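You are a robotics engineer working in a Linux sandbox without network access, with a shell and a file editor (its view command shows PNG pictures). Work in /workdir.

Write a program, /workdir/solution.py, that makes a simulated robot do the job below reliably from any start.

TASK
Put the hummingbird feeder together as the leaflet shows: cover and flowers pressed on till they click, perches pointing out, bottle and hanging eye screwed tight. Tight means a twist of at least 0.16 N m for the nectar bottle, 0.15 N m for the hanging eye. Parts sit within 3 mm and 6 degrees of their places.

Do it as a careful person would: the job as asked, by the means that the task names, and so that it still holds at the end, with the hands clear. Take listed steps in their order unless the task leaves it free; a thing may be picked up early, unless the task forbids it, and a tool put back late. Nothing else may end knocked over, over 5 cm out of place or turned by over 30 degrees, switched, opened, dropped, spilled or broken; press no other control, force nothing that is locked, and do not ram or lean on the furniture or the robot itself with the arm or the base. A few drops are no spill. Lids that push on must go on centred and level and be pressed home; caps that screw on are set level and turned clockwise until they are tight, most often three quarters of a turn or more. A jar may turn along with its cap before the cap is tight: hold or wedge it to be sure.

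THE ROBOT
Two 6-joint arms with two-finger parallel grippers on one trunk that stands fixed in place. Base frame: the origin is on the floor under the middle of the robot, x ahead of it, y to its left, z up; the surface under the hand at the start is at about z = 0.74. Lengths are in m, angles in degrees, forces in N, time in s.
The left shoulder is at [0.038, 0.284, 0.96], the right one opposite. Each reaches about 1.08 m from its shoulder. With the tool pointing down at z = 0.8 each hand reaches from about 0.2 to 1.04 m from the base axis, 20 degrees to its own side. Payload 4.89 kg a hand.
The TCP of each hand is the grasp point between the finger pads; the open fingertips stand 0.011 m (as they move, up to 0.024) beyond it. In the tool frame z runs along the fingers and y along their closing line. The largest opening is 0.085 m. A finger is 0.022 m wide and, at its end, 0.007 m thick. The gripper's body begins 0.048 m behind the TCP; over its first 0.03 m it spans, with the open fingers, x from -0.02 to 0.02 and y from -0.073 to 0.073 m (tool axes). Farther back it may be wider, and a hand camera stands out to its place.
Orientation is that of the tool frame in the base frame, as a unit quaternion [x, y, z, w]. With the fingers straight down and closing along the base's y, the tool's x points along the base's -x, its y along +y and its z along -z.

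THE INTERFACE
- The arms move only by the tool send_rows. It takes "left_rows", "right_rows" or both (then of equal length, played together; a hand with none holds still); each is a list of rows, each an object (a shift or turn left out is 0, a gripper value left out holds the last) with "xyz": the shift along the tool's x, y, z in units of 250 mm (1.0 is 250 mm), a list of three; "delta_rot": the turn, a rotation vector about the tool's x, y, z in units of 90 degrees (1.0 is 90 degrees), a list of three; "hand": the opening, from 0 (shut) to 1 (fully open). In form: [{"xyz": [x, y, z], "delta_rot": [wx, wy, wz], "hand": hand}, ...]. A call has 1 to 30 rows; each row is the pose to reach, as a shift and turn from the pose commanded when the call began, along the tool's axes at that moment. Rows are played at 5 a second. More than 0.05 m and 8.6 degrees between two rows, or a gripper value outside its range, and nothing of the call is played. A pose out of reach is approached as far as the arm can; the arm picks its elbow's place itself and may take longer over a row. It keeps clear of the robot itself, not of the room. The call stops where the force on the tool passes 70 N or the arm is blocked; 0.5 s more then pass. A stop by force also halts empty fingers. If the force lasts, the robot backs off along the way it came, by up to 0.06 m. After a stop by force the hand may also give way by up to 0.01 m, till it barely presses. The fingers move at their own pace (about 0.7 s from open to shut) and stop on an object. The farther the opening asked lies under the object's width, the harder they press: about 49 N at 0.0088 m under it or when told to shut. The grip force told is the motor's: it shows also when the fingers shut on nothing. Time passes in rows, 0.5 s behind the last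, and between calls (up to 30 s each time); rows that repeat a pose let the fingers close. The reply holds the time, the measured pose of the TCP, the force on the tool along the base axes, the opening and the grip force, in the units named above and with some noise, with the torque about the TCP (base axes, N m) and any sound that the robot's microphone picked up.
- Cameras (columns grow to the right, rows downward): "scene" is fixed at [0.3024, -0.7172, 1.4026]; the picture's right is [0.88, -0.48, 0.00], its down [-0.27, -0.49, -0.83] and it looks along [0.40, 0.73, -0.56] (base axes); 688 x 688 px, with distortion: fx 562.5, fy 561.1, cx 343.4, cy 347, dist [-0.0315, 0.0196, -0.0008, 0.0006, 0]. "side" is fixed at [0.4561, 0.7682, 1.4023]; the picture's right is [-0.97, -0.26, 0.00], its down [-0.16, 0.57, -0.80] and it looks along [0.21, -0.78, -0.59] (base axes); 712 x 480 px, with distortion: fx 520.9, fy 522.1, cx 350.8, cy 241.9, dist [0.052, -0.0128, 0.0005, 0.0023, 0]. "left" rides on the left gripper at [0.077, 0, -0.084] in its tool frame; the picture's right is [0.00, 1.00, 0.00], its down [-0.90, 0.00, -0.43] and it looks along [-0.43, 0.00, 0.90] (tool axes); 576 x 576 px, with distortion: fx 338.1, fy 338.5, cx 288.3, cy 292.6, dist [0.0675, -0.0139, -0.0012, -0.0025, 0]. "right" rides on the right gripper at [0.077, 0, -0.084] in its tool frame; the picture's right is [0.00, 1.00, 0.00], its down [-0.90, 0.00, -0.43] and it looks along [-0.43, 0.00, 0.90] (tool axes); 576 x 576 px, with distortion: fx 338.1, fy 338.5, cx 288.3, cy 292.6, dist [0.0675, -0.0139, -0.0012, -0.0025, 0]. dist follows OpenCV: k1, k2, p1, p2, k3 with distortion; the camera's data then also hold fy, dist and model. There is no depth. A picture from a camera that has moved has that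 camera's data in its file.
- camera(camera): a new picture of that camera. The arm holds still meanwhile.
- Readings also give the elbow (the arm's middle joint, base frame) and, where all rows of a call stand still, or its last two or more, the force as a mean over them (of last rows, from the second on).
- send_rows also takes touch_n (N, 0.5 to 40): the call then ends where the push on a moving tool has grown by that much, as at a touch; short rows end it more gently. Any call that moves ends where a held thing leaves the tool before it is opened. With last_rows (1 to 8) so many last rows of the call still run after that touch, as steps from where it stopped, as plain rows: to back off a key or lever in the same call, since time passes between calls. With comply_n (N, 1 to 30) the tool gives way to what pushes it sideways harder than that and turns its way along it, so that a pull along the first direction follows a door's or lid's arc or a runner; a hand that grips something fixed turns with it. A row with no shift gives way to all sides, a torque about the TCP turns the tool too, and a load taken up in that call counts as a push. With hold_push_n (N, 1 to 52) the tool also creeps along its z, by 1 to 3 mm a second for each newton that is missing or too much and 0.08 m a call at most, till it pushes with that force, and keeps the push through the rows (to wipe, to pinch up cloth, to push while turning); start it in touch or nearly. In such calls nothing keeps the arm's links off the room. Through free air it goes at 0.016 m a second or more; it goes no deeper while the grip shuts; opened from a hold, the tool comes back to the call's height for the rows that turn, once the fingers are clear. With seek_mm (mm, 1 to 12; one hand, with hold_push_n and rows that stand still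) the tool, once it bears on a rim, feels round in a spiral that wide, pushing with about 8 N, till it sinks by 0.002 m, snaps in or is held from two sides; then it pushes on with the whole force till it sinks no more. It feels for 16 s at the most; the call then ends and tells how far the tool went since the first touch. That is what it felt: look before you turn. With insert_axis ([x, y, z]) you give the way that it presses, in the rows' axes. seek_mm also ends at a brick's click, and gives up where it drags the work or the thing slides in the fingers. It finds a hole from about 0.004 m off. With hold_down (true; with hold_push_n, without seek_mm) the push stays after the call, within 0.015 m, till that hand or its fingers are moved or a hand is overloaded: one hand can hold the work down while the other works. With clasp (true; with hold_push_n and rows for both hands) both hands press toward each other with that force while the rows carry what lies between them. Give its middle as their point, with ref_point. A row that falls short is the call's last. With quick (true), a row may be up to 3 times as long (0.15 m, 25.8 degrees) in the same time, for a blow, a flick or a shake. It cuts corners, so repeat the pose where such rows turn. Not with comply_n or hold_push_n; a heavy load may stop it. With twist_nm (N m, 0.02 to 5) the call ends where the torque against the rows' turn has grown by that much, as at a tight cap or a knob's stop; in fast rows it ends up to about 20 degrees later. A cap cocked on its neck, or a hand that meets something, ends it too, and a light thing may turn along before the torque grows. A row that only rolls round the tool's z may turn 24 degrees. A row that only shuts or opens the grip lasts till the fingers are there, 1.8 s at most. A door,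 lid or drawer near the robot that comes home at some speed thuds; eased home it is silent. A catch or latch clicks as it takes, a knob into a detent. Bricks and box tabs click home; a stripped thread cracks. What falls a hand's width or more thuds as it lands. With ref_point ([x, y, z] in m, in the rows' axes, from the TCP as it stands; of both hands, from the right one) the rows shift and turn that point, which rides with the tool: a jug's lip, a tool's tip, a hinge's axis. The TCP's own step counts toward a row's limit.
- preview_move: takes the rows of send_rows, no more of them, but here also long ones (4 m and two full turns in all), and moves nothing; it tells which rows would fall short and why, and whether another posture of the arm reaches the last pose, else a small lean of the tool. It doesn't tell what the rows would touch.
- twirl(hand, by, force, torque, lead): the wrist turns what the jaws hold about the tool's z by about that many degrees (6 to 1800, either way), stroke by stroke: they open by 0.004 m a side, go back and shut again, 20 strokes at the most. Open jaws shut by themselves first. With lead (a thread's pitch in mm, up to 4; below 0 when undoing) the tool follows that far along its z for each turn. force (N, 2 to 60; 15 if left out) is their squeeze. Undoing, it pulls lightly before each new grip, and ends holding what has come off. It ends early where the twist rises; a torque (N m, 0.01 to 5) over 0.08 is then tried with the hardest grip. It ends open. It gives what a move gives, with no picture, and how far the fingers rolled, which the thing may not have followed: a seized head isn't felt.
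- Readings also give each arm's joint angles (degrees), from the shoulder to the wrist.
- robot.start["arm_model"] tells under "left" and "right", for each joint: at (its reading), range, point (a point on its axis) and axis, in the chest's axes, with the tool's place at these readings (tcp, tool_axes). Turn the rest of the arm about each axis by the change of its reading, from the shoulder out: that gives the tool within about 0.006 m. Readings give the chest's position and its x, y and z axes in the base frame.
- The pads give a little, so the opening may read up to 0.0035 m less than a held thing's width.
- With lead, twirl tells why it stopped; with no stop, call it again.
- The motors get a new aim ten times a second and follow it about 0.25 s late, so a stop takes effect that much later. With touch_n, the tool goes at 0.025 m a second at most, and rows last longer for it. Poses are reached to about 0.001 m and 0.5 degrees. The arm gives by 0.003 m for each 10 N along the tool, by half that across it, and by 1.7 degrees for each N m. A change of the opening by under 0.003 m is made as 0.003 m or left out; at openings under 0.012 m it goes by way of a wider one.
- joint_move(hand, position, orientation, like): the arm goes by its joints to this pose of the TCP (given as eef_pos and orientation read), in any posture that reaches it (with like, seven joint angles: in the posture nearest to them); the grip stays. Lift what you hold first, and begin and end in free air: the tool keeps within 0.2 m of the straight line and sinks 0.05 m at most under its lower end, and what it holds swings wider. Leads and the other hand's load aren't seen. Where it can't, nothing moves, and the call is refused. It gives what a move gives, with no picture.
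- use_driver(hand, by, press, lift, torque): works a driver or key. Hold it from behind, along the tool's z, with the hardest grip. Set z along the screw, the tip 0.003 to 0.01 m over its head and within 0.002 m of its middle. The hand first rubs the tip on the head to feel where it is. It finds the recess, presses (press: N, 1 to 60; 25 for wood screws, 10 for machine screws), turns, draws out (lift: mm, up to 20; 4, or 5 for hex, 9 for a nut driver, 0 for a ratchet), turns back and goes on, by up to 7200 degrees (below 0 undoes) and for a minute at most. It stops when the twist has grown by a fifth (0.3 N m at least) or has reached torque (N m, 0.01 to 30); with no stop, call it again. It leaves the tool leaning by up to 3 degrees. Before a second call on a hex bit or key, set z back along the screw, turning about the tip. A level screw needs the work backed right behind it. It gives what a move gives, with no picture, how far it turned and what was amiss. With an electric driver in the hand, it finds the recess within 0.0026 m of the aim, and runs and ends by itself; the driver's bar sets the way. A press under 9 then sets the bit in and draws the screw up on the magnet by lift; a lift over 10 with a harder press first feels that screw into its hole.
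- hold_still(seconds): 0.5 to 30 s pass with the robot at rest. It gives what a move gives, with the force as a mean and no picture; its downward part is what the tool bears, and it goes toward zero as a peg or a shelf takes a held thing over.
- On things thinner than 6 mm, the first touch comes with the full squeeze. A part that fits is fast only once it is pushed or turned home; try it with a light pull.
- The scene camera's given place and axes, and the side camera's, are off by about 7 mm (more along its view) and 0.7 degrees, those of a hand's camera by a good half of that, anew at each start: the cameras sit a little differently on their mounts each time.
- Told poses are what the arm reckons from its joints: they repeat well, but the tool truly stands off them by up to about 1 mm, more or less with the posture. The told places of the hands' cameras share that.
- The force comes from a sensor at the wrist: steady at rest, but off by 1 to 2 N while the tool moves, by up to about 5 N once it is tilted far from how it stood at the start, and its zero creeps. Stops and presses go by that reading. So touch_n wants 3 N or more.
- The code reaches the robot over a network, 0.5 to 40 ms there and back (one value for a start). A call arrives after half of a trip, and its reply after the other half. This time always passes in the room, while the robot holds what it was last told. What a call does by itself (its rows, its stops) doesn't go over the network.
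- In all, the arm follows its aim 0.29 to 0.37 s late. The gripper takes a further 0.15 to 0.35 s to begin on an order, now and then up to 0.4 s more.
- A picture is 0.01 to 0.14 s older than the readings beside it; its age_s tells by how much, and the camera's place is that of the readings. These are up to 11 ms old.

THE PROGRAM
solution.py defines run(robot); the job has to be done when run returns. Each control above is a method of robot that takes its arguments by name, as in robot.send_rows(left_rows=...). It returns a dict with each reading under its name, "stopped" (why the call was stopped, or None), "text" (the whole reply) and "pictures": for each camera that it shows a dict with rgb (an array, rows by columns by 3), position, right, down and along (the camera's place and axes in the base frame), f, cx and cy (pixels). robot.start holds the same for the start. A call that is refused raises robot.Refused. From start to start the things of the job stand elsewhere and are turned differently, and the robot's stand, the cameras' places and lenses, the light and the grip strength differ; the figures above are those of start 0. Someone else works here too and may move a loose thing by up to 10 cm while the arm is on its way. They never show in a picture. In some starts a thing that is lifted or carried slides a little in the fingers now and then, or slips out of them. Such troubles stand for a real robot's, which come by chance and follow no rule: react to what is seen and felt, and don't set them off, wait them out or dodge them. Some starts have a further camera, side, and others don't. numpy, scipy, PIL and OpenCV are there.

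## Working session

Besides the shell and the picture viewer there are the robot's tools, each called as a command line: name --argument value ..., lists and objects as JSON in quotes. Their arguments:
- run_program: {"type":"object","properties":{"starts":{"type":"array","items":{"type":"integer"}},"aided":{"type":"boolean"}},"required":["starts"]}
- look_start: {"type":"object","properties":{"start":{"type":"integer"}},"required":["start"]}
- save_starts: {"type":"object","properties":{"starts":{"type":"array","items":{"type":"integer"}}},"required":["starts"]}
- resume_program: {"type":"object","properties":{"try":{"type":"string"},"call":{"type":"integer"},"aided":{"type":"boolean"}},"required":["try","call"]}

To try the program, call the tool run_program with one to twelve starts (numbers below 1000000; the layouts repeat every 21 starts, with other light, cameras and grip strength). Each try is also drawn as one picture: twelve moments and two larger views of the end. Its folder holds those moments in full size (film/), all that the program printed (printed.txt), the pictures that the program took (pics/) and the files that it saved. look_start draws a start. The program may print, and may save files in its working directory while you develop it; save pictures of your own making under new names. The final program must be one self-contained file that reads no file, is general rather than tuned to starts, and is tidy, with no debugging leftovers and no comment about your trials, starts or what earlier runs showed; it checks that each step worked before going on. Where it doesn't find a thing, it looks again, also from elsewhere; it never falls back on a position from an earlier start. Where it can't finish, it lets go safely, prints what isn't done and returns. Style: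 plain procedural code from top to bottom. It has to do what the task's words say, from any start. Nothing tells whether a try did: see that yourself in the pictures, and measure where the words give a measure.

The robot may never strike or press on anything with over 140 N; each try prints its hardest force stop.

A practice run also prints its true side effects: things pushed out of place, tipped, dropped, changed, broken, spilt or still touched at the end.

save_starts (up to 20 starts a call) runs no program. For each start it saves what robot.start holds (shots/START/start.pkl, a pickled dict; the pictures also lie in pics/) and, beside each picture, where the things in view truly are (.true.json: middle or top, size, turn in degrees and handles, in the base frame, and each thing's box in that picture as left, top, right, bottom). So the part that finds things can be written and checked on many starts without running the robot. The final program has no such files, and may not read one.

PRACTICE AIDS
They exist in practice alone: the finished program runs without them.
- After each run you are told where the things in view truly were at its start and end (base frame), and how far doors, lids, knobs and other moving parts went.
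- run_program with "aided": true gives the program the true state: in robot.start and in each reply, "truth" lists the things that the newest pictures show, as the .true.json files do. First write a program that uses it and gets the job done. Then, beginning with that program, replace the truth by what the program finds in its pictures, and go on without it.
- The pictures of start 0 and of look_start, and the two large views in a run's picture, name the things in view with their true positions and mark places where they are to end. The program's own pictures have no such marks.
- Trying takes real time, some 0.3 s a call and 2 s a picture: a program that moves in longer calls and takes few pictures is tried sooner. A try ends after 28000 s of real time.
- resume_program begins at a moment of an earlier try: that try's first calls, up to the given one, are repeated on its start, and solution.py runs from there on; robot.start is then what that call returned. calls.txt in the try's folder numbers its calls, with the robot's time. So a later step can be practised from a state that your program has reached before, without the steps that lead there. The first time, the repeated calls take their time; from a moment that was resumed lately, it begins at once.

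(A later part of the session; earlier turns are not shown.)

```bash
cd /workdir && ls && cat build.sh && wc -l src/*.py && cat src/a_shapes.py src/b_arm.py
```

```text
all.txt
build.sh
c1.py
c2.py
core.py
e1.py
e10.py
e11.py
e12.py
e13.py
e14.py
e15.py
e16.py
e17.py
e18.py
e2.py
e3.py
e4.py
e5.py
e6.py
e7.py
e8.py
e9.py
lib0.py
m1.py
m2.py
m3.py
m4.py
mont.py
pics
runs
shots
show.py
solution.py
src
start0
t1.py
v
v1.py
vis0.py
#!/bin/bash
# build.sh [extra files]: joins the sources into solution.py
cd /workdir; cat src/a_shapes.py src/b_arm.py src/c_see.py src/d_plan.py src/e_do.py > core.py; cat core.py "$@" > solution.py
  214 src/a_shapes.py
  160 src/b_arm.py
  331 src/c_see.py
  199 src/d_plan.py
  370 src/e_do.py
 1274 total
"""Puts the hummingbird feeder together with two arms.

The hand cameras pick the parts out by colour and fit their shapes to the outlines. Each part is
gripped in the least awkward way that clears its neighbours, passed to the other hand where it has
to be turned upright, measured in the fingers and lowered onto its seat by touch. Then it is pressed
till it clicks or screwed till it is tight, and looked at before the next part is begun.

Poses are 4 x 4 matrices in the base frame. Lengths are in mm and angles in degrees.
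"""
import cv2
import numpy as np
from numpy.linalg import inv, norm
from scipy.ndimage import map_coordinates
from scipy.spatial import ConvexHull, cKDTree
from scipy.spatial.transform import Rotation

TABLE = 740.0
HANDS = ("left", "right")
OTHER = {"left": "right", "right": "left"}
SIDE = {"left": 1, "right": -1}
WIDE = 85.0

world = {}   # the robot, its last reply, the arms' models and the cameras' mounts
things = []  # what is known to stand on the table, to sit on the feeder or to be in a hand
held = {}    # hand: the thing in it


# ---------------------------------------------------------------- poses

def shift(x=0.0, y=0.0, z=0.0):
    pose = np.eye(4)
    pose[:3, 3] = x, y, z
    return pose


def turn(x=0.0, y=0.0, z=0.0):
    """The pose of a rotation vector."""
    pose = np.eye(4)
    pose[:3, :3] = cv2.Rodrigues(np.radians([x, y, z]))[0]
    return pose


def turn_of(pose):
    return np.degrees(Rotation.from_matrix(pose[:3, :3]).as_rotvec())


def turn_onto(start, end):
    """The least turn that takes one direction into another."""
    axis = np.cross(start, end)
    angle = np.degrees(np.arctan2(norm(axis), np.dot(start, end)))
    return turn(*angle * axis / norm(axis)) if norm(axis) > 1e-9 else turn(y=angle)


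def about(point, motion):
    return shift(*point) @ motion @ shift(*-np.asarray(point))


def placed(pose, points):
    return points @ pose[:3, :3].T + pose[:3, 3]


def angle_between(first, second):
    return np.degrees(np.arccos(np.clip(np.dot(first, second) / norm(first) / norm(second), -1, 1)))


def between(start, end, step=45.0, angle=8.0):
    """Evenly spaced poses that lead from start to end."""
    way, swing = end[:3, 3] - start[:3, 3], turn_of(inv(start) @ end)
    count = int(np.ceil(max(norm(way) / step, norm(swing) / angle, 1)))
    return [shift(*way * k / count) @ start @ turn(*swing * k / count) for k in range(1, count + 1)]


UP = np.array([0.0, 0.0, 1.0])
DOWN = turn(y=180)


# ---------------------------------------------------------------- the parts

def lathe(profile, x=0.0, sides=48):
    angles = np.arange(sides) * 2 * np.pi / sides
    return np.vstack([np.c_[x + r * np.cos(angles), r * np.sin(angles), np.full(sides, z)] for r, z in profile])


def box(x0, x1, y0, y1, z0, z1):
    return np.array([[x, y, z] for x in (x0, x1) for y in (y0, y1) for z in (z0, z1)], float)


def rod(start, end, radius, sides=12):
    way = np.subtract(end, start)
    return placed(shift(*start) @ turn_onto(UP, way), lathe([(radius, 0), (radius, norm(way))], sides=sides))


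def around(piece, count):
    return [placed(turn(z=360 * k / count), piece) for k in range(count)]


def skin(pieces, spacing=4.0):
    """Points all over the surface of convex pieces."""
    points = []
    for piece in pieces:
        faces = np.unique(ConvexHull(piece).equations.round(4), axis=0)
        axes = [np.linspace(a, b, int((b - a) / spacing) + 2) for a, b in zip(piece.min(0), piece.max(0))]
        grid = np.stack(np.meshgrid(*axes), -1).reshape(-1, 3)
        heights = grid @ faces[:, :3].T + faces[:, 3]
        near = np.abs(heights.max(1)) < spacing / 2
        points += [piece, (grid - heights.max(1)[:, None] * faces[heights.argmax(1), :3])[near]]
    return np.vstack(points)


# A shape is a set of convex pieces for each of its colours, the main colour first. Its origin lies
# under its axis, and z points up as the part sits in the finished feeder.
BASIN = lathe([(52, 0), (60, 8), (60, 28)], sides=72)
COVER = [lathe([(63, 0), (63, 11), (62, 12)], sides=72), lathe([(19, 12), (19, 28)], sides=24),
         *around(box(55, 77.4, -7, 7, 0, 12), 4)]
SHAPES = {
    "basin": {"red": [BASIN]},
    "cover": {"red": COVER},
    "base": {"red": [BASIN] + [piece + 19 * UP for piece in COVER]},
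    "flower": {"yellow": [lathe([(3.7, 0), (3.7, 9)], sides=12), lathe([(6.5, 9), (6.5, 19.8), (4.9, 22.3)], sides=16),
                          *around(lathe([(5, 9), (5, 11)], x=7.9, sides=16), 5)]},
    "perch": {"green": [box(-4, 4, -4, 4, 0, 12),
                        np.vstack([box(-5, 5, -5, 5, 12, 28), box(-6, 6, -5, 5, 13, 27), box(-5, 5, -6, 6, 13, 27)]),
                        rod((0, 0, 18.2), (14.3, 0, 18.2), 2.5), rod((14.3, 0, 18.2), (38, 0, 3), 2.5),
                        rod((38, -20, 3), (38, 20, 3), 3)]},
    "bottle": {"pink": [lathe([(15, 0), (15, 20)], sides=24),
                        lathe([(15, 18), (28, 34), (28, 102), (25, 107), (18, 110)], sides=32)],
               "red": [lathe([(16.8, 110), (16.8, 114)], sides=32)],
               "brass": [lathe([(3, 114), (3, 126)], sides=8)]},
    "moat": {"red": [lathe([(20, 0), (27, 16)])]},
    "eye": {"green": [lathe([(8, 0), (8, 17)], sides=24), rod((0, -4, 30), (0, 4, 30), 14.3, sides=32)]},
    "flower holder": {"wood": [box(-92, 92, -20, 20, 0, 14)]},
    "bottle holder": {"wood": [box(-38, 38, -38, 38, 0, 10), lathe([(11, 10), (11, 26)], sides=12)]},
}
COLOUR = {kind: next(iter(shape)) for kind, shape in SHAPES.items()}
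SKIN = {kind: skin(sum(shape.values(), [])) for kind, shape in SHAPES.items()}
MIDDLE = {kind: (points.min(0) + points.max(0)) / 2 for kind, points in SKIN.items()}

# The ways a thing can lie: its own direction that then points down, and the turn after which it looks alike.
LIES = {
    "basin": [((0, 0, -1), 1)],
    "cover": [((0, 0, -1), 90)],
    "base": [((0, 0, -1), 90)],
    "flower": [((0, 0, -1), 72), ((-0.66, 0, -0.75), 360), ((-0.87, 0, 0.5), 360), ((0, 0, 1), 72)],
    "perch": [((0, 0, -1), 360), ((0.56, 0, 0.83), 360), ((-0.32, 0.95, 0), 360), ((-0.32, -0.95, 0), 360),
              ((0, 0.84, 0.54), 360), ((0, -0.84, 0.54), 360), ((-1, 0, 0), 360)],
    "bottle": [((1, 0, 0), 360), ((0, 0, -1), 1)],
    "moat": [((0, 0, -1), 1), ((0, 0, 1), 1)],
    "eye": [((0, 0.99, 0.14), 360), ((0, 0, -1), 180)],
    "flower holder": [((0, 0, -1), 180)],
    "bottle holder": [((0, 0, -1), 90)],
}

# Where the parts sit, from the middle of the basin's foot.
QUARTERS = [turn(z=yaw) for yaw in (0, 90, 180, 270)]
SEATS = {
    "cover": [shift(z=19)],
    "flower": [quarter @ shift(45, 0, 24) for quarter in QUARTERS],
    "perch": [quarter @ shift(70, 0, 19) for quarter in QUARTERS],
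    "bottle": [shift(z=31)],
    "moat": [shift(z=145)],
    "eye": [shift(z=148)],
}
# A part's height over its seat when it meets the rim, and when it has gone in as far as it goes freely.
ENTRY = {"cover": (9, 2), "flower": (8, 1), "perch": (12, 0), "bottle": (16, 6), "moat": (12, 0), "eye": (9, 4.5)}
TIGHT = 0.22  # N m, with room over what the bottle and the eye ask for

# Ways to pinch a part: width, the height that the pads stay over, how far the tips go past the axis
# when they come from the side, the pinch's distance from the axis, turns about the axis, leans from it.
ALL_ROUND = range(0, 360, 15)
LEANS = (0, -15, 15, -30, 30, -45, 45)
PINCHES = {
    "basin": [(3, 12, 11, radius, ALL_ROUND, LEANS) for radius in (58.5, -58.5)],
    "cover": [(38, 14, 11, 0, ALL_ROUND, LEANS)],
    "flower": [(12.8, 12.3, 11, 0, ALL_ROUND, LEANS)],
    "perch": [(12, 15, 11, 0, (0, 180), LEANS), (12, 22, 11, 0, (90, 270), LEANS)],
    "bottle": [(56, 72, 11, 0, ALL_ROUND, (0,))],
    "moat": [(54, 4, 11, 0, ALL_ROUND, LEANS)],
    "eye": [(8, 21, 11, 0, (0, 180), (0,))],
}
# Pinches of the lower end, which leave the top free for the other hand. The pads stay under the height.
SIDEWAYS = [sign * lean for sign in (1, -1) for lean in (60, 75, 90, 105, 120)]
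LOW_PINCHES = {
    "flower": [(7.4, 7.5, 5, 0, ALL_ROUND, (0, -30, 30, -60, 60, -75, 75, -90, 90))],
    "perch": [(8, 10.5, 4, 0, (0, 90, 180, 270), range(-90, 91, 15))],
    "bottle": [(56, 60, 14, 0, ALL_ROUND, SIDEWAYS)],
    "eye": [(16, 15, 5, 0, ALL_ROUND, SIDEWAYS + [-45, 45, -98, 98])],
}


def middle_of(kind, pose):
    return placed(pose, MIDDLE[kind])


def loose(kind):
    return [thing for thing in things if thing["kind"] == kind and "seat" not in thing and "grip" not in thing]


def mounted(kind):
    return [thing for thing in things if thing["kind"] == kind and "seat" in thing]


def forget(thing):
    things[:] = [other for other in things if other is not thing]


def set_pose(thing, pose):
    """Notes a thing's place; what sits on the feeder goes with its base."""
    thing["pose"] = pose
    if thing["kind"] == "base":
        for other in things:
            if "seat" in other:
                other["pose"] = pose @ other["seat"]


# ---------------------------------------------------------------- the hands and arms

def fingertip(opening):
    """How far the fingertips stand beyond the TCP."""
    return np.sqrt(57.15 ** 2 - (opening / 2 - 5.3) ** 2) - 32.4


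def hand_boxes(opening):
    """Boxes round the pad, finger, links, body and camera, for the tool's side with positive y."""
    tip, half = fingertip(opening), opening / 2
    return np.array([[-11, 11, half, half + 7.5, tip - 19, tip],
                     [-11, 11, half, half + 17, tip - 37, tip - 19],
                     [-20, 20, 0, half + 31, -48, tip - 37],
                     [-38, 38, 0, max(half + 31, 60), -140, -48],
                     [38, 102, 0, 26, -128, -72]])


def hand_points(opening, count=2):
    grids = [np.meshgrid(*[np.linspace(a, b, count) for a, b in part.reshape(3, 2)]) for part in hand_boxes(opening)]
    points = np.vstack([np.stack(grid, -1).reshape(-1, 3) for grid in grids])
    return np.vstack([points, points * (1, -1, 1)])


def hand_gap(tool, boxes, points):
    """The least distance between the hand's boxes and points."""
    local = placed(inv(tool), points)
    local[:, 1] = np.abs(local[:, 1])
    outside = np.maximum(np.maximum(boxes[:, None, 0::2] - local, local - boxes[:, None, 1::2]), 0)
    return np.sqrt((outside ** 2).sum(2).min())


def arm_pose(hand, angles):
    """The tool's pose and the joints' places and axes for six joint angles."""
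    model = world["arms"][hand]
    pose, points, axes = world["chest"], [], []
    for angle, at, point, axis in zip(angles, model["at"], model["point"], model["axis"]):
        points.append(placed(pose, point))
        axes.append(pose[:3, :3] @ axis)
        pose = pose @ about(point, turn(*axis * (angle - at)))
    return pose @ model["tool"], np.array(points), np.array(axes)


def arm_angles(hand, tool):
    """Joint angles that reach a pose with some room to their limits, or None."""
    model = world["arms"][hand]
    angles = model["at"].copy()
    for _ in range(30):
        pose, points, axes = arm_pose(hand, angles)
        error = np.r_[tool[:3, 3] - pose[:3, 3], 300 * np.radians(turn_of(tool @ inv(pose)))]
        if norm(error) < 0.5:
            angles[5] = (angles[5] + 180) % 360 - 180
            room = np.minimum(angles - model["range"][:, 0], model["range"][:, 1] - angles)
            return angles if room.min() > 6 and room[2] > 14 and 20 < angles[4] < 160 else None
        slopes = np.vstack([np.cross(axes, pose[:3, 3] - points).T, 300 * axes.T])
        step = np.degrees(slopes.T @ np.linalg.solve(slopes @ slopes.T + 100 * np.eye(6), error))
        angles += step / max(1, np.abs(step[:5]).max() / 25)
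        angles[2] = max(angles[2], 8)
    return None


def outward(hand, point):
    """The level direction from the arm's first joint to a point."""
    way = (point - placed(world["chest"], world["arms"][hand]["point"][0])) * (1, 1, 0)
    return way / norm(way)


def tool_of(hand):
    pose = shift(*1000 * np.array(world["reply"][hand + "_eef_pos"]))
    pose[:3, :3] = Rotation.from_quat(world["reply"][hand + "_orientation"]).as_matrix()
    return pose


def angles_of(hand):
    return np.delete(world["reply"][hand + "_joint angles"], 2)


def opening_of(hand):
    return 1000 * world["reply"][hand + "_gripper_width"]


def load_on(hand):
    """The upward force on the tool and the twist about the upright."""
    return np.array([world["reply"][hand + "_contact_force"][2], world["reply"][hand + "_moment"][2]])


def send(hand, poses, opening=None, **options):
    """Moves the tool through poses, counted from where it is measured. Tells whether it got through."""
    for first in range(0, len(poses), 30):
        rows, start = [], inv(poses[first - 1] if first else tool_of(hand))
        for pose in poses[first:first + 30]:
            rows.append({"xyz": list((start @ pose)[:3, 3] / 250), "delta_rot": list(turn_of(start @ pose) / 90)})
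            if opening is not None:
                rows[-1]["hand"] = float(np.clip(opening / WIDE, 0, 1))
        reply = world["reply"] = world["robot"].send_rows(**{hand + "_rows": rows}, **options)
        world["clicked"] |= any("heard" in line and ("snap" in line or "click" in line)
                                for line in reply["text"].splitlines())
        if hand in held:
            held[hand]["pose"] = tool_of(hand) @ held[hand]["grip"]
        if reply["stopped"]:
            return False
    return True


def move(hand, goal, opening=None, step=45.0, **options):
    """Moves the tool in a straight line and lets it settle."""
    return send(hand, between(tool_of(hand), goal, step) + [goal], opening, **options)


def set_fingers(hand, opening):
    send(hand, [tool_of(hand)] * 2, opening)
    return opening_of(hand)


def shortfall(hand, tool):
    """How far the hand, with what it holds, hangs under the height at which it clears everything."""
    points = hand_points(0)
    if hand in held:
        points = np.vstack([points, placed(held[hand]["grip"], SKIN[held[hand]["kind"]])])
    tops = [placed(thing["pose"], SKIN[thing["kind"]])[:, 2].max() for thing in things if "seat" in thing]
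    return max(0.0, max([TABLE + 55] + tops) + 20 - placed(tool, points)[:, 2].min())


def overhead(hand, tool):
    """The pose over this one that clears everything, drawn in toward the arm as far as reach demands."""
    raised = shift(z=shortfall(hand, tool)) @ tool
    for pull in range(0, 161, 20):
        pose = shift(*-pull * outward(hand, tool[:3, 3])) @ raised
        angles = arm_angles(hand, pose)
        if angles is not None:
            return pose, angles
    return raised, None


def travel(hand, goal, opening=None, alone=True):
    """Goes up, across with each joint turning evenly, and down to the goal. The other arm makes room first."""
    if alone:
        park(OTHER[hand])
    start = tool_of(hand)
    if norm(goal[:3, 3] - start[:3, 3]) < 25 and norm(turn_of(inv(start) @ goal)) < 10:
        return move(hand, goal, opening)
    (first, first_angles), (last, last_angles) = overhead(hand, start), overhead(hand, goal)
    if last_angles is None:
        return False
    if first_angles is None:
        first_angles = angles_of(hand)
    count = len(between(first, last)) + int(abs(last_angles[5] - first_angles[5]) // 180) * 20
    across = [arm_pose(hand, angles)[0] for angles in np.linspace(first_angles, last_angles, count + 2)[1:-1]]
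    poses = [start]
    for pose in [first] + [shift(z=shortfall(hand, pose)) @ pose for pose in across] + [last, goal]:
        if not np.allclose(pose, poses[-1], atol=1e-4):
            poses += between(poses[-1], pose, 48.0, 8.4)
    return send(hand, poses[1:] + [goal], opening)


def park(hand):
    pose = shift(480, 400 * SIDE[hand], 1020) @ DOWN
    if norm(tool_of(hand)[:3, 3] - pose[:3, 3]) > 30:
        travel(hand, pose, alone=False)
```

```bash
cd /workdir && cat src/c_see.py
```

```text
# ---------------------------------------------------------------- seeing

def read_picture(hand, picture, tool, opening):
    """Undoes the lens and the colour cast, and marks the parts' colours and what the fingers hide."""
    focal, centre = picture["f"], np.array([picture["cx"], picture["cy"]])
    lens = np.array([[focal, 0, centre[0]], [0, picture["fy"], centre[1]], [0, 0, 1]])
    plain = np.array([[focal, 0, centre[0]], [0, focal, centre[1]], [0, 0, 1]])
    rgb = cv2.undistort(picture["rgb"], lens, np.array(picture["dist"], float), None, plain).astype(np.float32)
    sample = rgb[::4, ::4].reshape(-1, 3)
    grey = sample[(sample.max(1) > 90) & (np.ptp(sample, axis=1) < 0.28 * sample.max(1))]
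    rgb /= np.median(grey / grey.mean(1, keepdims=True), axis=0)
    smooth = cv2.GaussianBlur(rgb, (0, 0), 0.7)
    r, g, b = np.moveaxis(smooth, 2, 0)
    rosy, warm = (r - g) / (r + 12), (g - b) / (r + 12)
    masks = {"green": (g - np.maximum(r, b)) / (g + 12) > 0.17,
             "yellow": (warm > 0.42) & (g > 0.66 * r) & (r > 0.95 * g),
             "red": (rosy > 0.36) & (warm < 0.13)}
    masks["pink"] = (rosy > 0.05) & (warm < 0.3 * rosy) & ~masks["red"]
    masks["wood"] = (rosy > 0.1) & (warm > 0.15) & ~masks["yellow"]
    for colour, mask in masks.items():
        mask = mask.astype(np.uint8)
        if colour in ("pink", "wood"):
            mask = cv2.morphologyEx(cv2.medianBlur(mask, 5), cv2.MORPH_OPEN, np.ones((4, 4), np.uint8), anchor=(1, 1))
        borders = cv2.findContours(mask, cv2.RETR_EXTERNAL, cv2.CHAIN_APPROX_NONE)[0]
        masks[colour] = cv2.drawContours(mask, borders, -1, 1, cv2.FILLED) > 0
    view = {"hand": hand, "camera": camera_pose(picture), "tool": tool, "focal": focal, "centre": centre,
            "rgb": rgb, "masks": masks}
    tip, half = fingertip(opening), opening / 2
    pad = box(-12, 12, half - 0.5, half + 9, tip - 40, tip + 1)
    pads = paint(outlines(view, [pad, pad * (1, -1, 1)], tool), rgb.shape[:2])
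    dark = (smooth.max(2) < 75) & (np.ptp(smooth, axis=2) < 14)
    view["hidden"] = (cv2.dilate((dark | pads).astype(np.uint8), np.ones((3, 3), np.uint8)) > 0)
    covered = view["hidden"].copy()
    view["edges"] = {}
    for colour, mask in masks.items():
        view["edges"][colour] = find_edges(rgb, mask, covered)
        covered |= mask
    view["covered"] = covered
    return view


def camera_pose(picture):
    pose = shift(*1000 * np.array(picture["position"]))
    pose[:3, :3] = Rotation.from_matrix(np.array([picture["right"], picture["down"], picture["along"]]).T).as_matrix()
    return pose


def look(hand):
    picture = world["robot"].camera(camera=hand)["pictures"][hand]
    return read_picture(hand, picture, tool_of(hand), opening_of(hand))


def find_edges(rgb, mask, covered):
    """Points on a mask's border, to a fraction of a pixel, with their outward directions."""
    borders = cv2.findContours(mask.astype(np.uint8), cv2.RETR_EXTERNAL, cv2.CHAIN_APPROX_NONE)[0]
    points = np.vstack([np.zeros((0, 2), int)] + [border[::2, 0] for border in borders if len(border) > 20])
    soft = cv2.GaussianBlur(mask.astype(np.float32), (0, 0), 1.5)
    normals = -np.stack([cv2.Sobel(soft, cv2.CV_32F, *order)[points[:, 1], points[:, 0]]
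                         for order in ((1, 0), (0, 1))], 1)
    normals /= norm(normals, axis=1, keepdims=True) + 1e-9
    probes = points[:, None] + np.arange(-2, 3.1, 0.5)[:, None] * normals[:, None]
    colours = np.stack([map_coordinates(rgb[..., k], probes[..., ::-1].T, order=1, mode="nearest").T
                        for k in range(3)], 2)
    contrast = colours[:, :1] - colours[:, -1:]
    share = ((colours - colours[:, -1:]) * contrast).sum(2) / ((contrast ** 2).sum(2) + 1e-6)
    points = points + (np.clip(share, 0, 1).sum(1, keepdims=True) / 2 - 2.25) * normals
    column, row = np.clip(np.round(probes[:, -1]).astype(int), 0, len(mask) - 1).T
    keep = (points.min(1) > 4) & (points.max(1) < len(mask) - 5) & ~(mask | covered)[row, column]
    return points[keep], normals[keep]


def camera_of(view):
    return view["camera"] @ world["mount error"][view["hand"]]


def project(view, points):
    local = placed(inv(camera_of(view)), points)
    return view["centre"] + view["focal"] * local[..., :2] / np.maximum(local[..., 2:], 20)


def on_level(view, pixel, height):
    """The point at a height that a pixel shows."""
    camera = camera_of(view)
    ray = camera[:3, :3] @ np.r_[(pixel - view["centre"]) / view["focal"], 1]
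    return camera[:3, 3] + ray * (height - camera[2, 3]) / min(ray[2], -1e-3)


def outlines(view, pieces, pose):
    return [cv2.convexHull(project(view, placed(pose, piece)).astype(np.float32))[:, 0] for piece in pieces]


def paint(polygons, size, corner=(0, 0), scale=1.0):
    """The pixels whose middles lie within any of the convex polygons."""
    fine = np.zeros((3 * size[0], 3 * size[1]), np.uint8)
    for polygon in polygons:
        cv2.fillConvexPoly(fine, np.round(((polygon - corner) * scale * 3 + 1) * 16).astype(np.int32), 1, shift=4)
    return fine[1::3, 1::3] > 0


def stencil(view, kind, pose, scale=1.0):
    """A thing's silhouette and a band round it, with the picture's pixel at their corner."""
    polygons = outlines(view, SHAPES[kind][COLOUR[kind]], pose)
    low, high = np.vstack(polygons).min(0), np.vstack(polygons).max(0)
    band = int(np.clip(round(0.07 * (high - low).max() * scale), 2, 6))
    corner = np.floor(low - (band + 1) / scale)
    size = np.ceil((high - corner) * scale).astype(int)[::-1] + band + 2
    inside = paint(polygons, size, corner, scale)
    wider = cv2.dilate(inside.astype(np.uint8), cv2.getStructuringElement(cv2.MORPH_ELLIPSE, (2 * band + 1,) * 2))
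    return inside, (wider > 0) & ~inside, corner


def cut_out(image, corner, size, scale=1.0, border=0.0):
    if scale < 1:
        image = cv2.blur(image.astype(np.float32), (int(0.5 / scale) * 2 + 1,) * 2)
    mapping = np.array([[scale, 0, -scale * corner[0]], [0, scale, -scale * corner[1]]])
    return cv2.warpAffine(image.astype(np.float32), mapping, (int(size[1]), int(size[0])), borderValue=border)


def in_sight(view, kind, pose):
    local = placed(inv(camera_of(view)), middle_of(kind, pose))
    return 40 < local[2] and norm(local) < 560 and np.abs(local[:2]).max() < 0.85 * local[2]


def likeness(views, kind, pose):
    """How well the pictures show a thing at a pose (1 at best), and in how many it would be seen."""
    scores, weights = [0.0], [1e-6]
    for view in views:
        if in_sight(view, kind, pose):
            inside, band, corner = stencil(view, kind, pose)
            own = cut_out(view["masks"][COLOUR[kind]], corner, inside.shape) > 0
            shown = own | (cut_out(view["covered"], corner, inside.shape, border=1.0) == 0)
            unhidden = own | (cut_out(view["hidden"], corner, inside.shape, border=1.0) == 0)
            if shown[inside].mean() > 0.35 and unhidden[band].any():
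                scores.append(own[inside & shown].mean() - own[band & unhidden].mean())
                weights.append(shown[inside].mean())
    return np.average(scores, weights=weights), sum(weights)


def outline_gaps(view, colour, pieces, pose, gate):
    """For the edges near a shape's outline: their distance from it, its normal and its point in space."""
    corners = [placed(pose, piece) for piece in pieces]
    pixels = [project(view, piece) for piece in corners]
    edges, normals = view["edges"][colour]
    near = ((edges > np.vstack(pixels).min(0) - gate) & (edges < np.vstack(pixels).max(0) + gate)).all(1)
    edges, normals = edges[near], normals[near]
    gaps, across, points = np.full(len(edges), np.inf), np.zeros((len(edges), 2)), np.zeros((len(edges), 3))
    for corner, pixel in zip(corners, pixels):
        starts = cv2.convexHull(pixel.astype(np.float32), returnPoints=False)[:, 0]
        ends = np.roll(starts, -1)
        sides = pixel[ends] - pixel[starts]
        lengths = norm(sides, axis=1) + 1e-9
        out = sides[:, ::-1] * (1, -1) / lengths[:, None]
        heights = np.where(lengths > 1e-3, edges @ out.T - (out * pixel[starts]).sum(1), -np.inf)
        nearer = heights.max(1) < gaps
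        k = heights.argmax(1)[nearer]
        share = np.clip(((edges[nearer] - pixel[starts[k]]) * sides[k]).sum(1) / lengths[k] ** 2, 0, 1)[:, None]
        gaps[nearer], across[nearer] = heights.max(1)[nearer], out[k]
        points[nearer] = (1 - share) * corner[starts[k]] + share * corner[ends[k]]
    keep = (np.abs(gaps) < gate) & ((across * normals).sum(1) > 0.5)
    return gaps[keep], across[keep], points[keep]


def fit(views, kind, pose, spread, axes=np.eye(3), calibrate=False):
    """Moves a shape till its outlines lie on the pictures' edges.

    spread tells how far it may be off along and about the axes. The outlines may also swell a
    little, as blur makes them. With calibrate, the camera's place on its mount is found as well.
    """
    views = [view for view in views if in_sight(view, kind, pose)]
    firmness = 1 / np.r_[spread, 0.5, [4] * 3, [0.5] * 3][:13 if calibrate else 7]
    total = np.zeros(len(firmness))
    for gate in (30, 30, 20) * calibrate + (14, 14, 10, 7, 5, 3, 3, 2, 2):
        middle = middle_of(kind, pose)
        rows, wanted = [np.diag(firmness)], [-firmness * total]
        for view in views:
            camera = camera_of(view)
            for colour in SHAPES[kind].keys() & view["edges"].keys():
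                gaps, across, points = outline_gaps(view, colour, SHAPES[kind][colour], pose, gate)
                local = placed(inv(camera), points)
                pull = np.c_[across, -(across * local[:, :2]).sum(1) / local[:, 2]] * view["focal"] / local[:, 2:]
                force = pull @ camera[:3, :3].T
                slopes = np.c_[force @ axes, np.radians(np.cross(points - middle, force)) @ axes, np.ones(len(gaps)),
                               -pull, -np.radians(np.cross(local, pull))][:, :len(total)]
                weights = (1 - (gaps / gate) ** 2) / max(1.0, gate / 3) * (0.3 if colour == "pink" else 1.0)
                rows.append(slopes * weights[:, None])
                wanted.append((gaps - total[6]) * weights)
        step = np.linalg.lstsq(np.vstack(rows), np.concatenate(wanted), rcond=None)[0]
        total += step
        pose = shift(*axes @ step[:3]) @ about(middle, turn(*axes @ step[3:6])) @ pose
        if calibrate:
            hand = views[0]["hand"]
            world["mount error"][hand] = world["mount error"][hand] @ shift(*step[7:10]) @ turn(*step[10:])
    return pose


FLAT = (30, 30, 0.2, 0.2, 0.2, 30)   # the spread of a thing that lies flat on its support
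LEANING = (30, 30, 6, 12, 12, 30)    # and of one that may lean on another


def lying(kind, down, yaw, point, level):
    """The pose of a thing that lies on a level with its middle over a point."""
    pose = turn(z=yaw) @ turn_onto(down, -UP)
    middle = middle_of(kind, pose)
    return shift(point[0] - middle[0], point[1] - middle[1], level - placed(pose, SKIN[kind])[:, 2].min()) @ pose


def settle(views, kind, pose):
    """Fits a thing as lying flat or, where several pictures show that clearly better, as leaning."""
    pose = fit(views, kind, pose, FLAT)
    score, seen = likeness(views, kind, pose)
    if seen > 1.2 and score < 0.85 and kind not in ("basin", "base"):
        leaning = fit(views, kind, pose, LEANING)
        better = likeness(views, kind, leaning)[0]
        if better > score + 0.05 and placed(leaning, SKIN[kind])[:, 2].min() > TABLE - 2.5:
            return leaning, better - 0.04
    return pose, score


def guesses(view, kind, blob, fresh, level):
    """For each way to lie and each turn, the place in a blob where a thing's silhouette matches best."""
    spot = np.array([blob[0] + blob[2] / 2, blob[1] + blob[3] / 2])
    span = np.ptp(SKIN[kind], axis=0).max() * view["focal"] / norm(on_level(view, spot, level) - camera_of(view)[:3, 3])
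    if fresh[blob[1]:blob[1] + blob[3], blob[0]:blob[0] + blob[2]].sum() < 0.04 * span ** 2:
        return []
    scale = min(1.0, 48 / span)
    corner, size = blob[:2] - span, np.ceil((blob[[3, 2]] + 2 * span) * scale)
    own = cut_out(fresh, corner, size, scale)
    signs = own - (1 - cut_out(view["covered"], corner, size, scale, border=1.0))
    found = []
    for down, period in LIES[kind]:
        for yaw in range(0, period, 15):
            height = middle_of(kind, lying(kind, down, 0, (0, 0), level))[2]
            pose = lying(kind, down, yaw, on_level(view, spot, height), level)
            inside, band, origin = stencil(view, kind, pose, scale)
            if (np.array(inside.shape) <= size).all():
                match = (cv2.matchTemplate(signs, inside.astype(np.float32), cv2.TM_CCORR) / inside.sum()
                         - cv2.matchTemplate(own, band.astype(np.float32), cv2.TM_CCORR) / band.sum())
                _, score, _, best = cv2.minMaxLoc(match)
                point = on_level(view, spot + corner + np.array(best) / scale - origin, height)
                found.append((score, kind, lying(kind, down, yaw, point, level)))
    return found


def on_table(point):
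    return 470 < point[0] < 1100 and abs(point[1]) < 600


def identify(view, views, colour, blob, fresh):
    """The thing that explains a blob of colour best in all the pictures, or None."""
    point = on_level(view, blob[:2] + blob[2:4] / 2, TABLE + 12)
    if not on_table(point) or norm(point - camera_of(view)[:3, 3]) > 520:
        return None
    kinds = [kind for kind in world["kinds"] if COLOUR[kind] == colour]
    found = [guess for kind in kinds for guess in guesses(view, kind, blob, fresh, TABLE)]
    if any(norm((point - base["pose"][:3, 3])[:2]) < 90 for base in loose("base")):
        found += [guess for kind in kinds if kind in ("flower", "perch", "eye")
                  for guess in guesses(view, kind, blob, fresh, TABLE + 31)]
    tried, best = [], {"score": 0.55}
    for score, kind, pose in sorted(found, key=lambda guess: -guess[0]):
        if score < 0.1 or len(tried) == 6:
            break
        if all(kind != other or abs(pose[2, 3] - at[2, 3]) > 1 or norm(turn_of(inv(at) @ pose)) > 35
               for other, at in tried):
            tried.append((kind, pose))
            pose, score = settle(views, kind, fit([view], kind, pose, FLAT))
            score -= 0.02 * (pose[2, 2] < 0.99)
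            if score > best["score"] and likeness(views, kind, pose)[1] > 0.55:
                best = {"kind": kind, "pose": pose, "score": score}
    return best if "kind" in best else None


def unexplained(view, colour):
    """The pixels of a colour that belong to no known thing."""
    polygons = [polygon for thing in things if colour in SHAPES[thing["kind"]]
                and placed(inv(camera_of(view)), thing["pose"][:3, 3])[2] > 60
                for polygon in outlines(view, SHAPES[thing["kind"]][colour], thing["pose"])]
    known = cv2.dilate(paint(polygons, view["hidden"].shape).astype(np.uint8), np.ones((7, 7), np.uint8))
    return view["masks"][colour] & (known == 0)


def take_stock(views, colours=("green", "yellow", "red", "pink", "wood")):
    """Brings the list of things up to date: follows those that moved a little, drops those that are gone, adds new ones."""
    for thing in [thing for kind in world["kinds"] for thing in loose(kind)]:
        score, seen = likeness(views, thing["kind"], thing["pose"])
        if seen > 0.55 and score < 0.75:
            pose, score = settle(views, thing["kind"], thing["pose"])
            if score > 0.5:
                set_pose(thing, pose)
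            else:
                forget(thing)
    for view in views:
        for colour in colours:
            for blob in cv2.connectedComponentsWithStats(unexplained(view, colour).astype(np.uint8))[2][1:]:
                while blob[4] > 60:
                    thing = identify(view, views, colour, blob, unexplained(view, colour))
                    if thing is None or not add(thing):
                        break


def add(thing):
    """Lists a newly seen thing, unless it is one that is listed there already."""
    middle = middle_of(thing["kind"], thing["pose"])
    if any(COLOUR[other["kind"]] == COLOUR[thing["kind"]] and norm(middle_of(other["kind"], other["pose"]) - middle) < 18
           for other in things):
        return False
    if thing["kind"] == "base":
        for other in loose("base"):
            forget(other)
        thing["pose"] = max((thing["pose"] @ quarter for quarter in QUARTERS), key=lambda pose: pose[:3, 0] @ world["heading"])
    things.append(thing)
    set_pose(thing, thing["pose"])
    return True


def facing(hand, orientation, point, distance, spot=(0, -0.23)):
    """The pose, turned like orientation and high enough, whose camera has a point at a spot of its picture."""
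    ray = orientation[:3, :3] @ world["mount"][:3, :3] @ np.r_[spot, 1] / norm(np.r_[spot, 1])
    pose = shift(*point - ray * distance - placed(orientation, world["mount"][:3, 3])) @ orientation
    return shift(*ray * shortfall(hand, pose) / min(ray[2], -0.5)) @ pose


def look_at(hand, point, distance, yaw=0, spot=(0, -0.23), least_lean=0):
    """Takes a picture of a point, with the tool leaning outward as far as reach demands. Gives a list of views."""
    for lean in range(least_lean, 51, 10):
        orientation = turn(*lean * np.cross(outward(hand, point), UP)) @ turn(z=yaw) @ DOWN
        pose = facing(hand, orientation, point, distance, spot)
        if arm_angles(hand, pose) is not None:
            return [look(hand)] if travel(hand, pose, None if hand in held else WIDE) else []
    return []
```

```bash
cd /workdir && cat src/d_plan.py
```

```text
def survey(yaw=0):
    """Pictures of the whole work top, by each hand for its own side."""
    return [view for hand in HANDS for x, y in ((620, 340), (900, 340), (900, 110), (620, 110))
            for view in look_at(hand, np.array([x, y * SIDE[hand], TABLE]), 370, yaw)]


def look_round(point):
    """Looks at a place from two sides."""
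    hand = "left" if point[1] > 0 else "right"
    take_stock(look_at(hand, point, 290, -45) + look_at(hand, point, 290, 45))


def find(kind, count=1):
    """The loose things of a kind, after looking all over the table again if too few are known."""
    for yaw in (0, 50, -50):
        if len(loose(kind)) < count:
            take_stock(survey(yaw))
    if not loose(kind):
        raise RuntimeError(f"no {kind} is to be seen")
    return loose(kind)


def follow(thing, views):
    """Measures a thing afresh. If it isn't there as it was, looks for it close by and tells so."""
    pose = fit(views, thing["kind"], thing["pose"], FLAT)
    if likeness(views, thing["kind"], pose)[0] > 0.72:
        set_pose(thing, pose)
        return True
    forget(thing)
    look_round(middle_of(thing["kind"], thing["pose"]))
    return False


def calibrate(hand):
    """Finds how a hand's camera sits on its mount, from pictures of one large part from several sides."""
    for _ in range(3):
        thing = min(find("basin") + find("cover"), key=lambda thing: norm(thing["pose"][:2, 3] - (500, 150 * SIDE[hand])))
        kind, point = thing["kind"], middle_of(thing["kind"], thing["pose"])
        views = [view for yaw, distance, spot in ((-110, 210, (0.25, -0.3)), (-40, 300, (-0.35, -0.25)),
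                                                  (20, 180, (0.15, -0.3)), (90, 230, (-0.25, -0.4)))
                 for view in look_at(hand, point, distance, yaw, spot)]
        pose = fit(views, kind, lying(kind, -UP, turn_of(thing["pose"])[2], point, TABLE), FLAT, calibrate=True)
        if len(views) > 2 and all(likeness([view], kind, pose)[0] > 0.8 for view in views):
            set_pose(thing, pose)
            return
        world["mount error"][hand] = np.eye(4)
        take_stock(views[-1:])
    raise RuntimeError(f"the {hand} camera's pictures don't agree")


# ---------------------------------------------------------------- choosing grips and places

def pinches(kind):
    """Tool poses in a part's own frame that pinch it, each with its width and whether it holds the low end."""
    found = []
    for low, table in ((False, PINCHES), (True, LOW_PINCHES)):
        for width, height, past, radius, yaws, leans in table.get(kind, []):
            for lean in leans:
                side = -1 if lean < 0 else 1
                corner = shift(side * ((11 + past) * min(abs(lean), 90) / 90 - 11), radius, -height if low else height)
                pose = corner @ turn(y=-lean) @ shift(x=11 * side) @ DOWN @ shift(z=-fingertip(width))
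                found += [{"pose": turn(x=180 * low) @ turn(z=yaw) @ pose, "width": width, "low": low, "lean": abs(lean)}
                          for yaw in yaws]
    return found


def backed(tool, height):
    """The tool drawn back along its fingers till it is so much higher."""
    return tool @ shift(z=height / min(tool[2, 2], -0.5))


def posture(hand, tool):
    """What it costs that the tool leans, that the wrist is rolled and that the camera looks flatly."""
    roll = angle_between(-tool[:3, 0], outward(hand, tool[:3, 3]))
    sight = angle_between(tool[:3, :3] @ (-77, 0, 170), -UP)
    return angle_between(tool[:3, 2], -UP) + 0.04 * roll + 0.5 * max(0.0, sight - 35)


def obstacles(but):
    return [placed(thing["pose"], SKIN[thing["kind"]]) for thing in things if thing is not but]


def strain(hand, tool, start, width, opening, clouds):
    """What it costs to come to a pose from a start: little room and a stretched arm. Infinite if it can't be done."""
    if placed(tool, np.vstack([hand_points(width), hand_points(opening)]))[:, 2].min() < TABLE + 0.8:
        return np.inf
    boxes, cost = np.vstack([hand_boxes(opening), hand_boxes(width)[:1]]), 0.0
    way = between(tool, start, 18.0)
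    for points in clouds:
        points = points[norm(points - tool[:3, 3], axis=1) < 230]
        if len(points):
            gap = min(hand_gap(pose, boxes, points) for pose in [tool] + way)
            if gap < 1.2:
                return np.inf
            cost += 3 * max(0.0, 9 - gap)
    points = np.vstack(clouds + [np.zeros((1, 3))])
    for pose in (shift(z=25) @ tool, tool, start):
        angles = arm_angles(hand, pose)
        if angles is None:
            return np.inf
        joints = np.vstack([arm_pose(hand, angles)[1][2:], placed(pose, 150 * -UP)])
        links = np.vstack([np.linspace(a, b, 7) for a, b in zip(joints, joints[1:])])
        if links[:, 2].min() < TABLE + 75 or cKDTree(links).query(points, distance_upper_bound=72)[0].min() < 72:
            return np.inf
        cost += 0.4 * max(0.0, 35 - angles[2])
    top, angles = overhead(hand, start)
    if angles is None or any(hand_gap(pose, boxes, points) < 8 for pose in between(start, top, 30.0)):
        return np.inf
    return cost


def plan_place(hand, thing, grip, width, goals):
    """The cost and the number of the goal at which a part, so gripped, is best put down."""
    clouds = obstacles(thing)
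    tools = [goal @ inv(grip) for goal in goals]
    best = (np.inf, None)
    for bound, k in sorted((posture(hand, tool), k) for k, tool in enumerate(tools)):
        if bound > min(best[0] - 2, 85):
            break
        cost = bound + strain(hand, tools[k], shift(z=45) @ tools[k], width, width + 8, clouds)
        if cost < best[0] and not bumps(thing, goals[k]):
            best = (cost, k)
    return best


def bumps(thing, pose):
    """Whether a part, lowered to a pose, would meet a loose thing other than the basin."""
    own = placed(pose, SKIN[thing["kind"]])
    others = np.vstack([placed(other["pose"], SKIN[other["kind"]]) for other in things if other is not thing
                        and "seat" not in other and other["kind"] not in ("basin", "base")] + [np.zeros((1, 3))])
    others = others[others[:, 2] > own[:, 2].min() - 5]
    return len(others) > 0 and cKDTree(own[:, :2]).query(others[:, :2], distance_upper_bound=5)[0].min() < 5


def plan_meeting(giver, kind, giving, width):
    """The taker's pinch and the part's pose at which the hands meet in a V, or None."""
    taker, options = OTHER[giver], []
    for pinch in pinches(kind):
        spread = angle_between(giving[:3, 2], pinch["pose"][:3, 2])
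        if not pinch["low"] and 55 < spread < 170:
            alike = abs(giving[:3, 1] @ pinch["pose"][:3, 1])
            options.append((pinch["lean"] + 25 * alike + 0.3 * abs(spread - 90), pinch))
    own = placed(giving, np.vstack([hand_points(width, 5), hand_points(width + 12, 5)]))
    height = max([TABLE + 60] + [points[:, 2].max() for points in obstacles(None) if points[:, 2].min() < TABLE + 160]) + 100
    for _, pinch in sorted(options, key=lambda option: option[0]):
        taking = pinch["pose"]
        boxes = np.vstack([hand_boxes(pinch["width"]), hand_boxes(pinch["width"] + 18)])
        if min(hand_gap(taking @ shift(z=-back), boxes, own) for back in (0, 15, 30)) < 3:
            continue
        across, down = giving[:3, 2] - taking[:3, 2], giving[:3, 2] + taking[:3, 2]
        frame = np.eye(4)
        frame[1, :3], frame[2, :3] = -SIDE[giver] * across / norm(across), -down / norm(down)
        frame[0, :3] = np.cross(frame[1, :3], frame[2, :3])
        for pitch in (0, -25, 20):
            pose = shift(600, 0, height) @ turn(y=pitch) @ frame @ shift(*-(giving[:3, 3] + taking[:3, 3]) / 2)
            poses = [(hand, pose @ tool @ shift(z=-back)) for hand, tool in ((giver, giving), (taker, taking)) for back in (0, 80)]
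            if all(arm_angles(hand, tool) is not None for hand, tool in poses):
                return pinch, pose
    return None


def plan_pick(choice, hands, goals, near=None):
    """The best thing to pick up, with hand, pinch and opening, or None. Poses like near are preferred."""
    kind, options = choice[0]["kind"], []
    for pinch in pinches(kind):
        for thing in choice:
            tool = thing["pose"] @ pinch["pose"]
            if tool[2, 2] < -0.5:
                extra = (50 if pinch["low"] else pinch["lean"]) + (0 if near is None else 0.1 * norm(turn_of(inv(near) @ tool)))
                options += [(posture(hand, tool) + extra, hand, thing, pinch, tool) for hand in hands]
    clouds = {id(thing): obstacles(thing) for thing in choice}
    least, best = np.inf, None
    for bound, hand, thing, pinch, tool in sorted(options, key=lambda option: option[0]):
        if bound > least - 2:
            break
        width, own = pinch["width"], placed(thing["pose"], SKIN[kind])
        if arm_angles(hand, tool) is None or hand_gap(tool, hand_boxes(width + 8)[1:], own) < 1:
            continue
        for play in (16, 9):
            cost = bound + 16 - play + strain(hand, tool, backed(tool, 68), width, width + play, clouds[id(thing)])
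            if cost < least - 2 and (plan_meeting(hand, kind, pinch["pose"], width) if pinch["low"] else
                                     plan_place(hand, thing, inv(pinch["pose"]), width, goals)[1] is not None):
                least, best = cost, (hand, thing, pinch, width + play)
    return best


def free_spot(thing, wanted):
    """The place within easy reach of both arms that has most room round it, up to the room wanted."""
    spots = np.array([(x, y) for x in range(560, 781, 10) for y in range(-200, 201, 10)] + [thing["pose"][:2, 3]])
    room = np.full(len(spots), float(wanted))
    for other in things:
        if other is not thing:
            gaps = cKDTree(placed(other["pose"], SKIN[other["kind"]])[:, :2]).query(spots)[0]
            room = np.minimum(room, gaps - (25 if other["kind"] in ("bottle", "moat", "eye") else 0))
    worth = room - 0.08 * norm(spots - (640, 0), axis=1)
    worth[-1] += 8 if 560 < spots[-1, 0] < 780 and abs(spots[-1, 1]) < 200 else -np.inf
    return spots[worth.argmax()]
```

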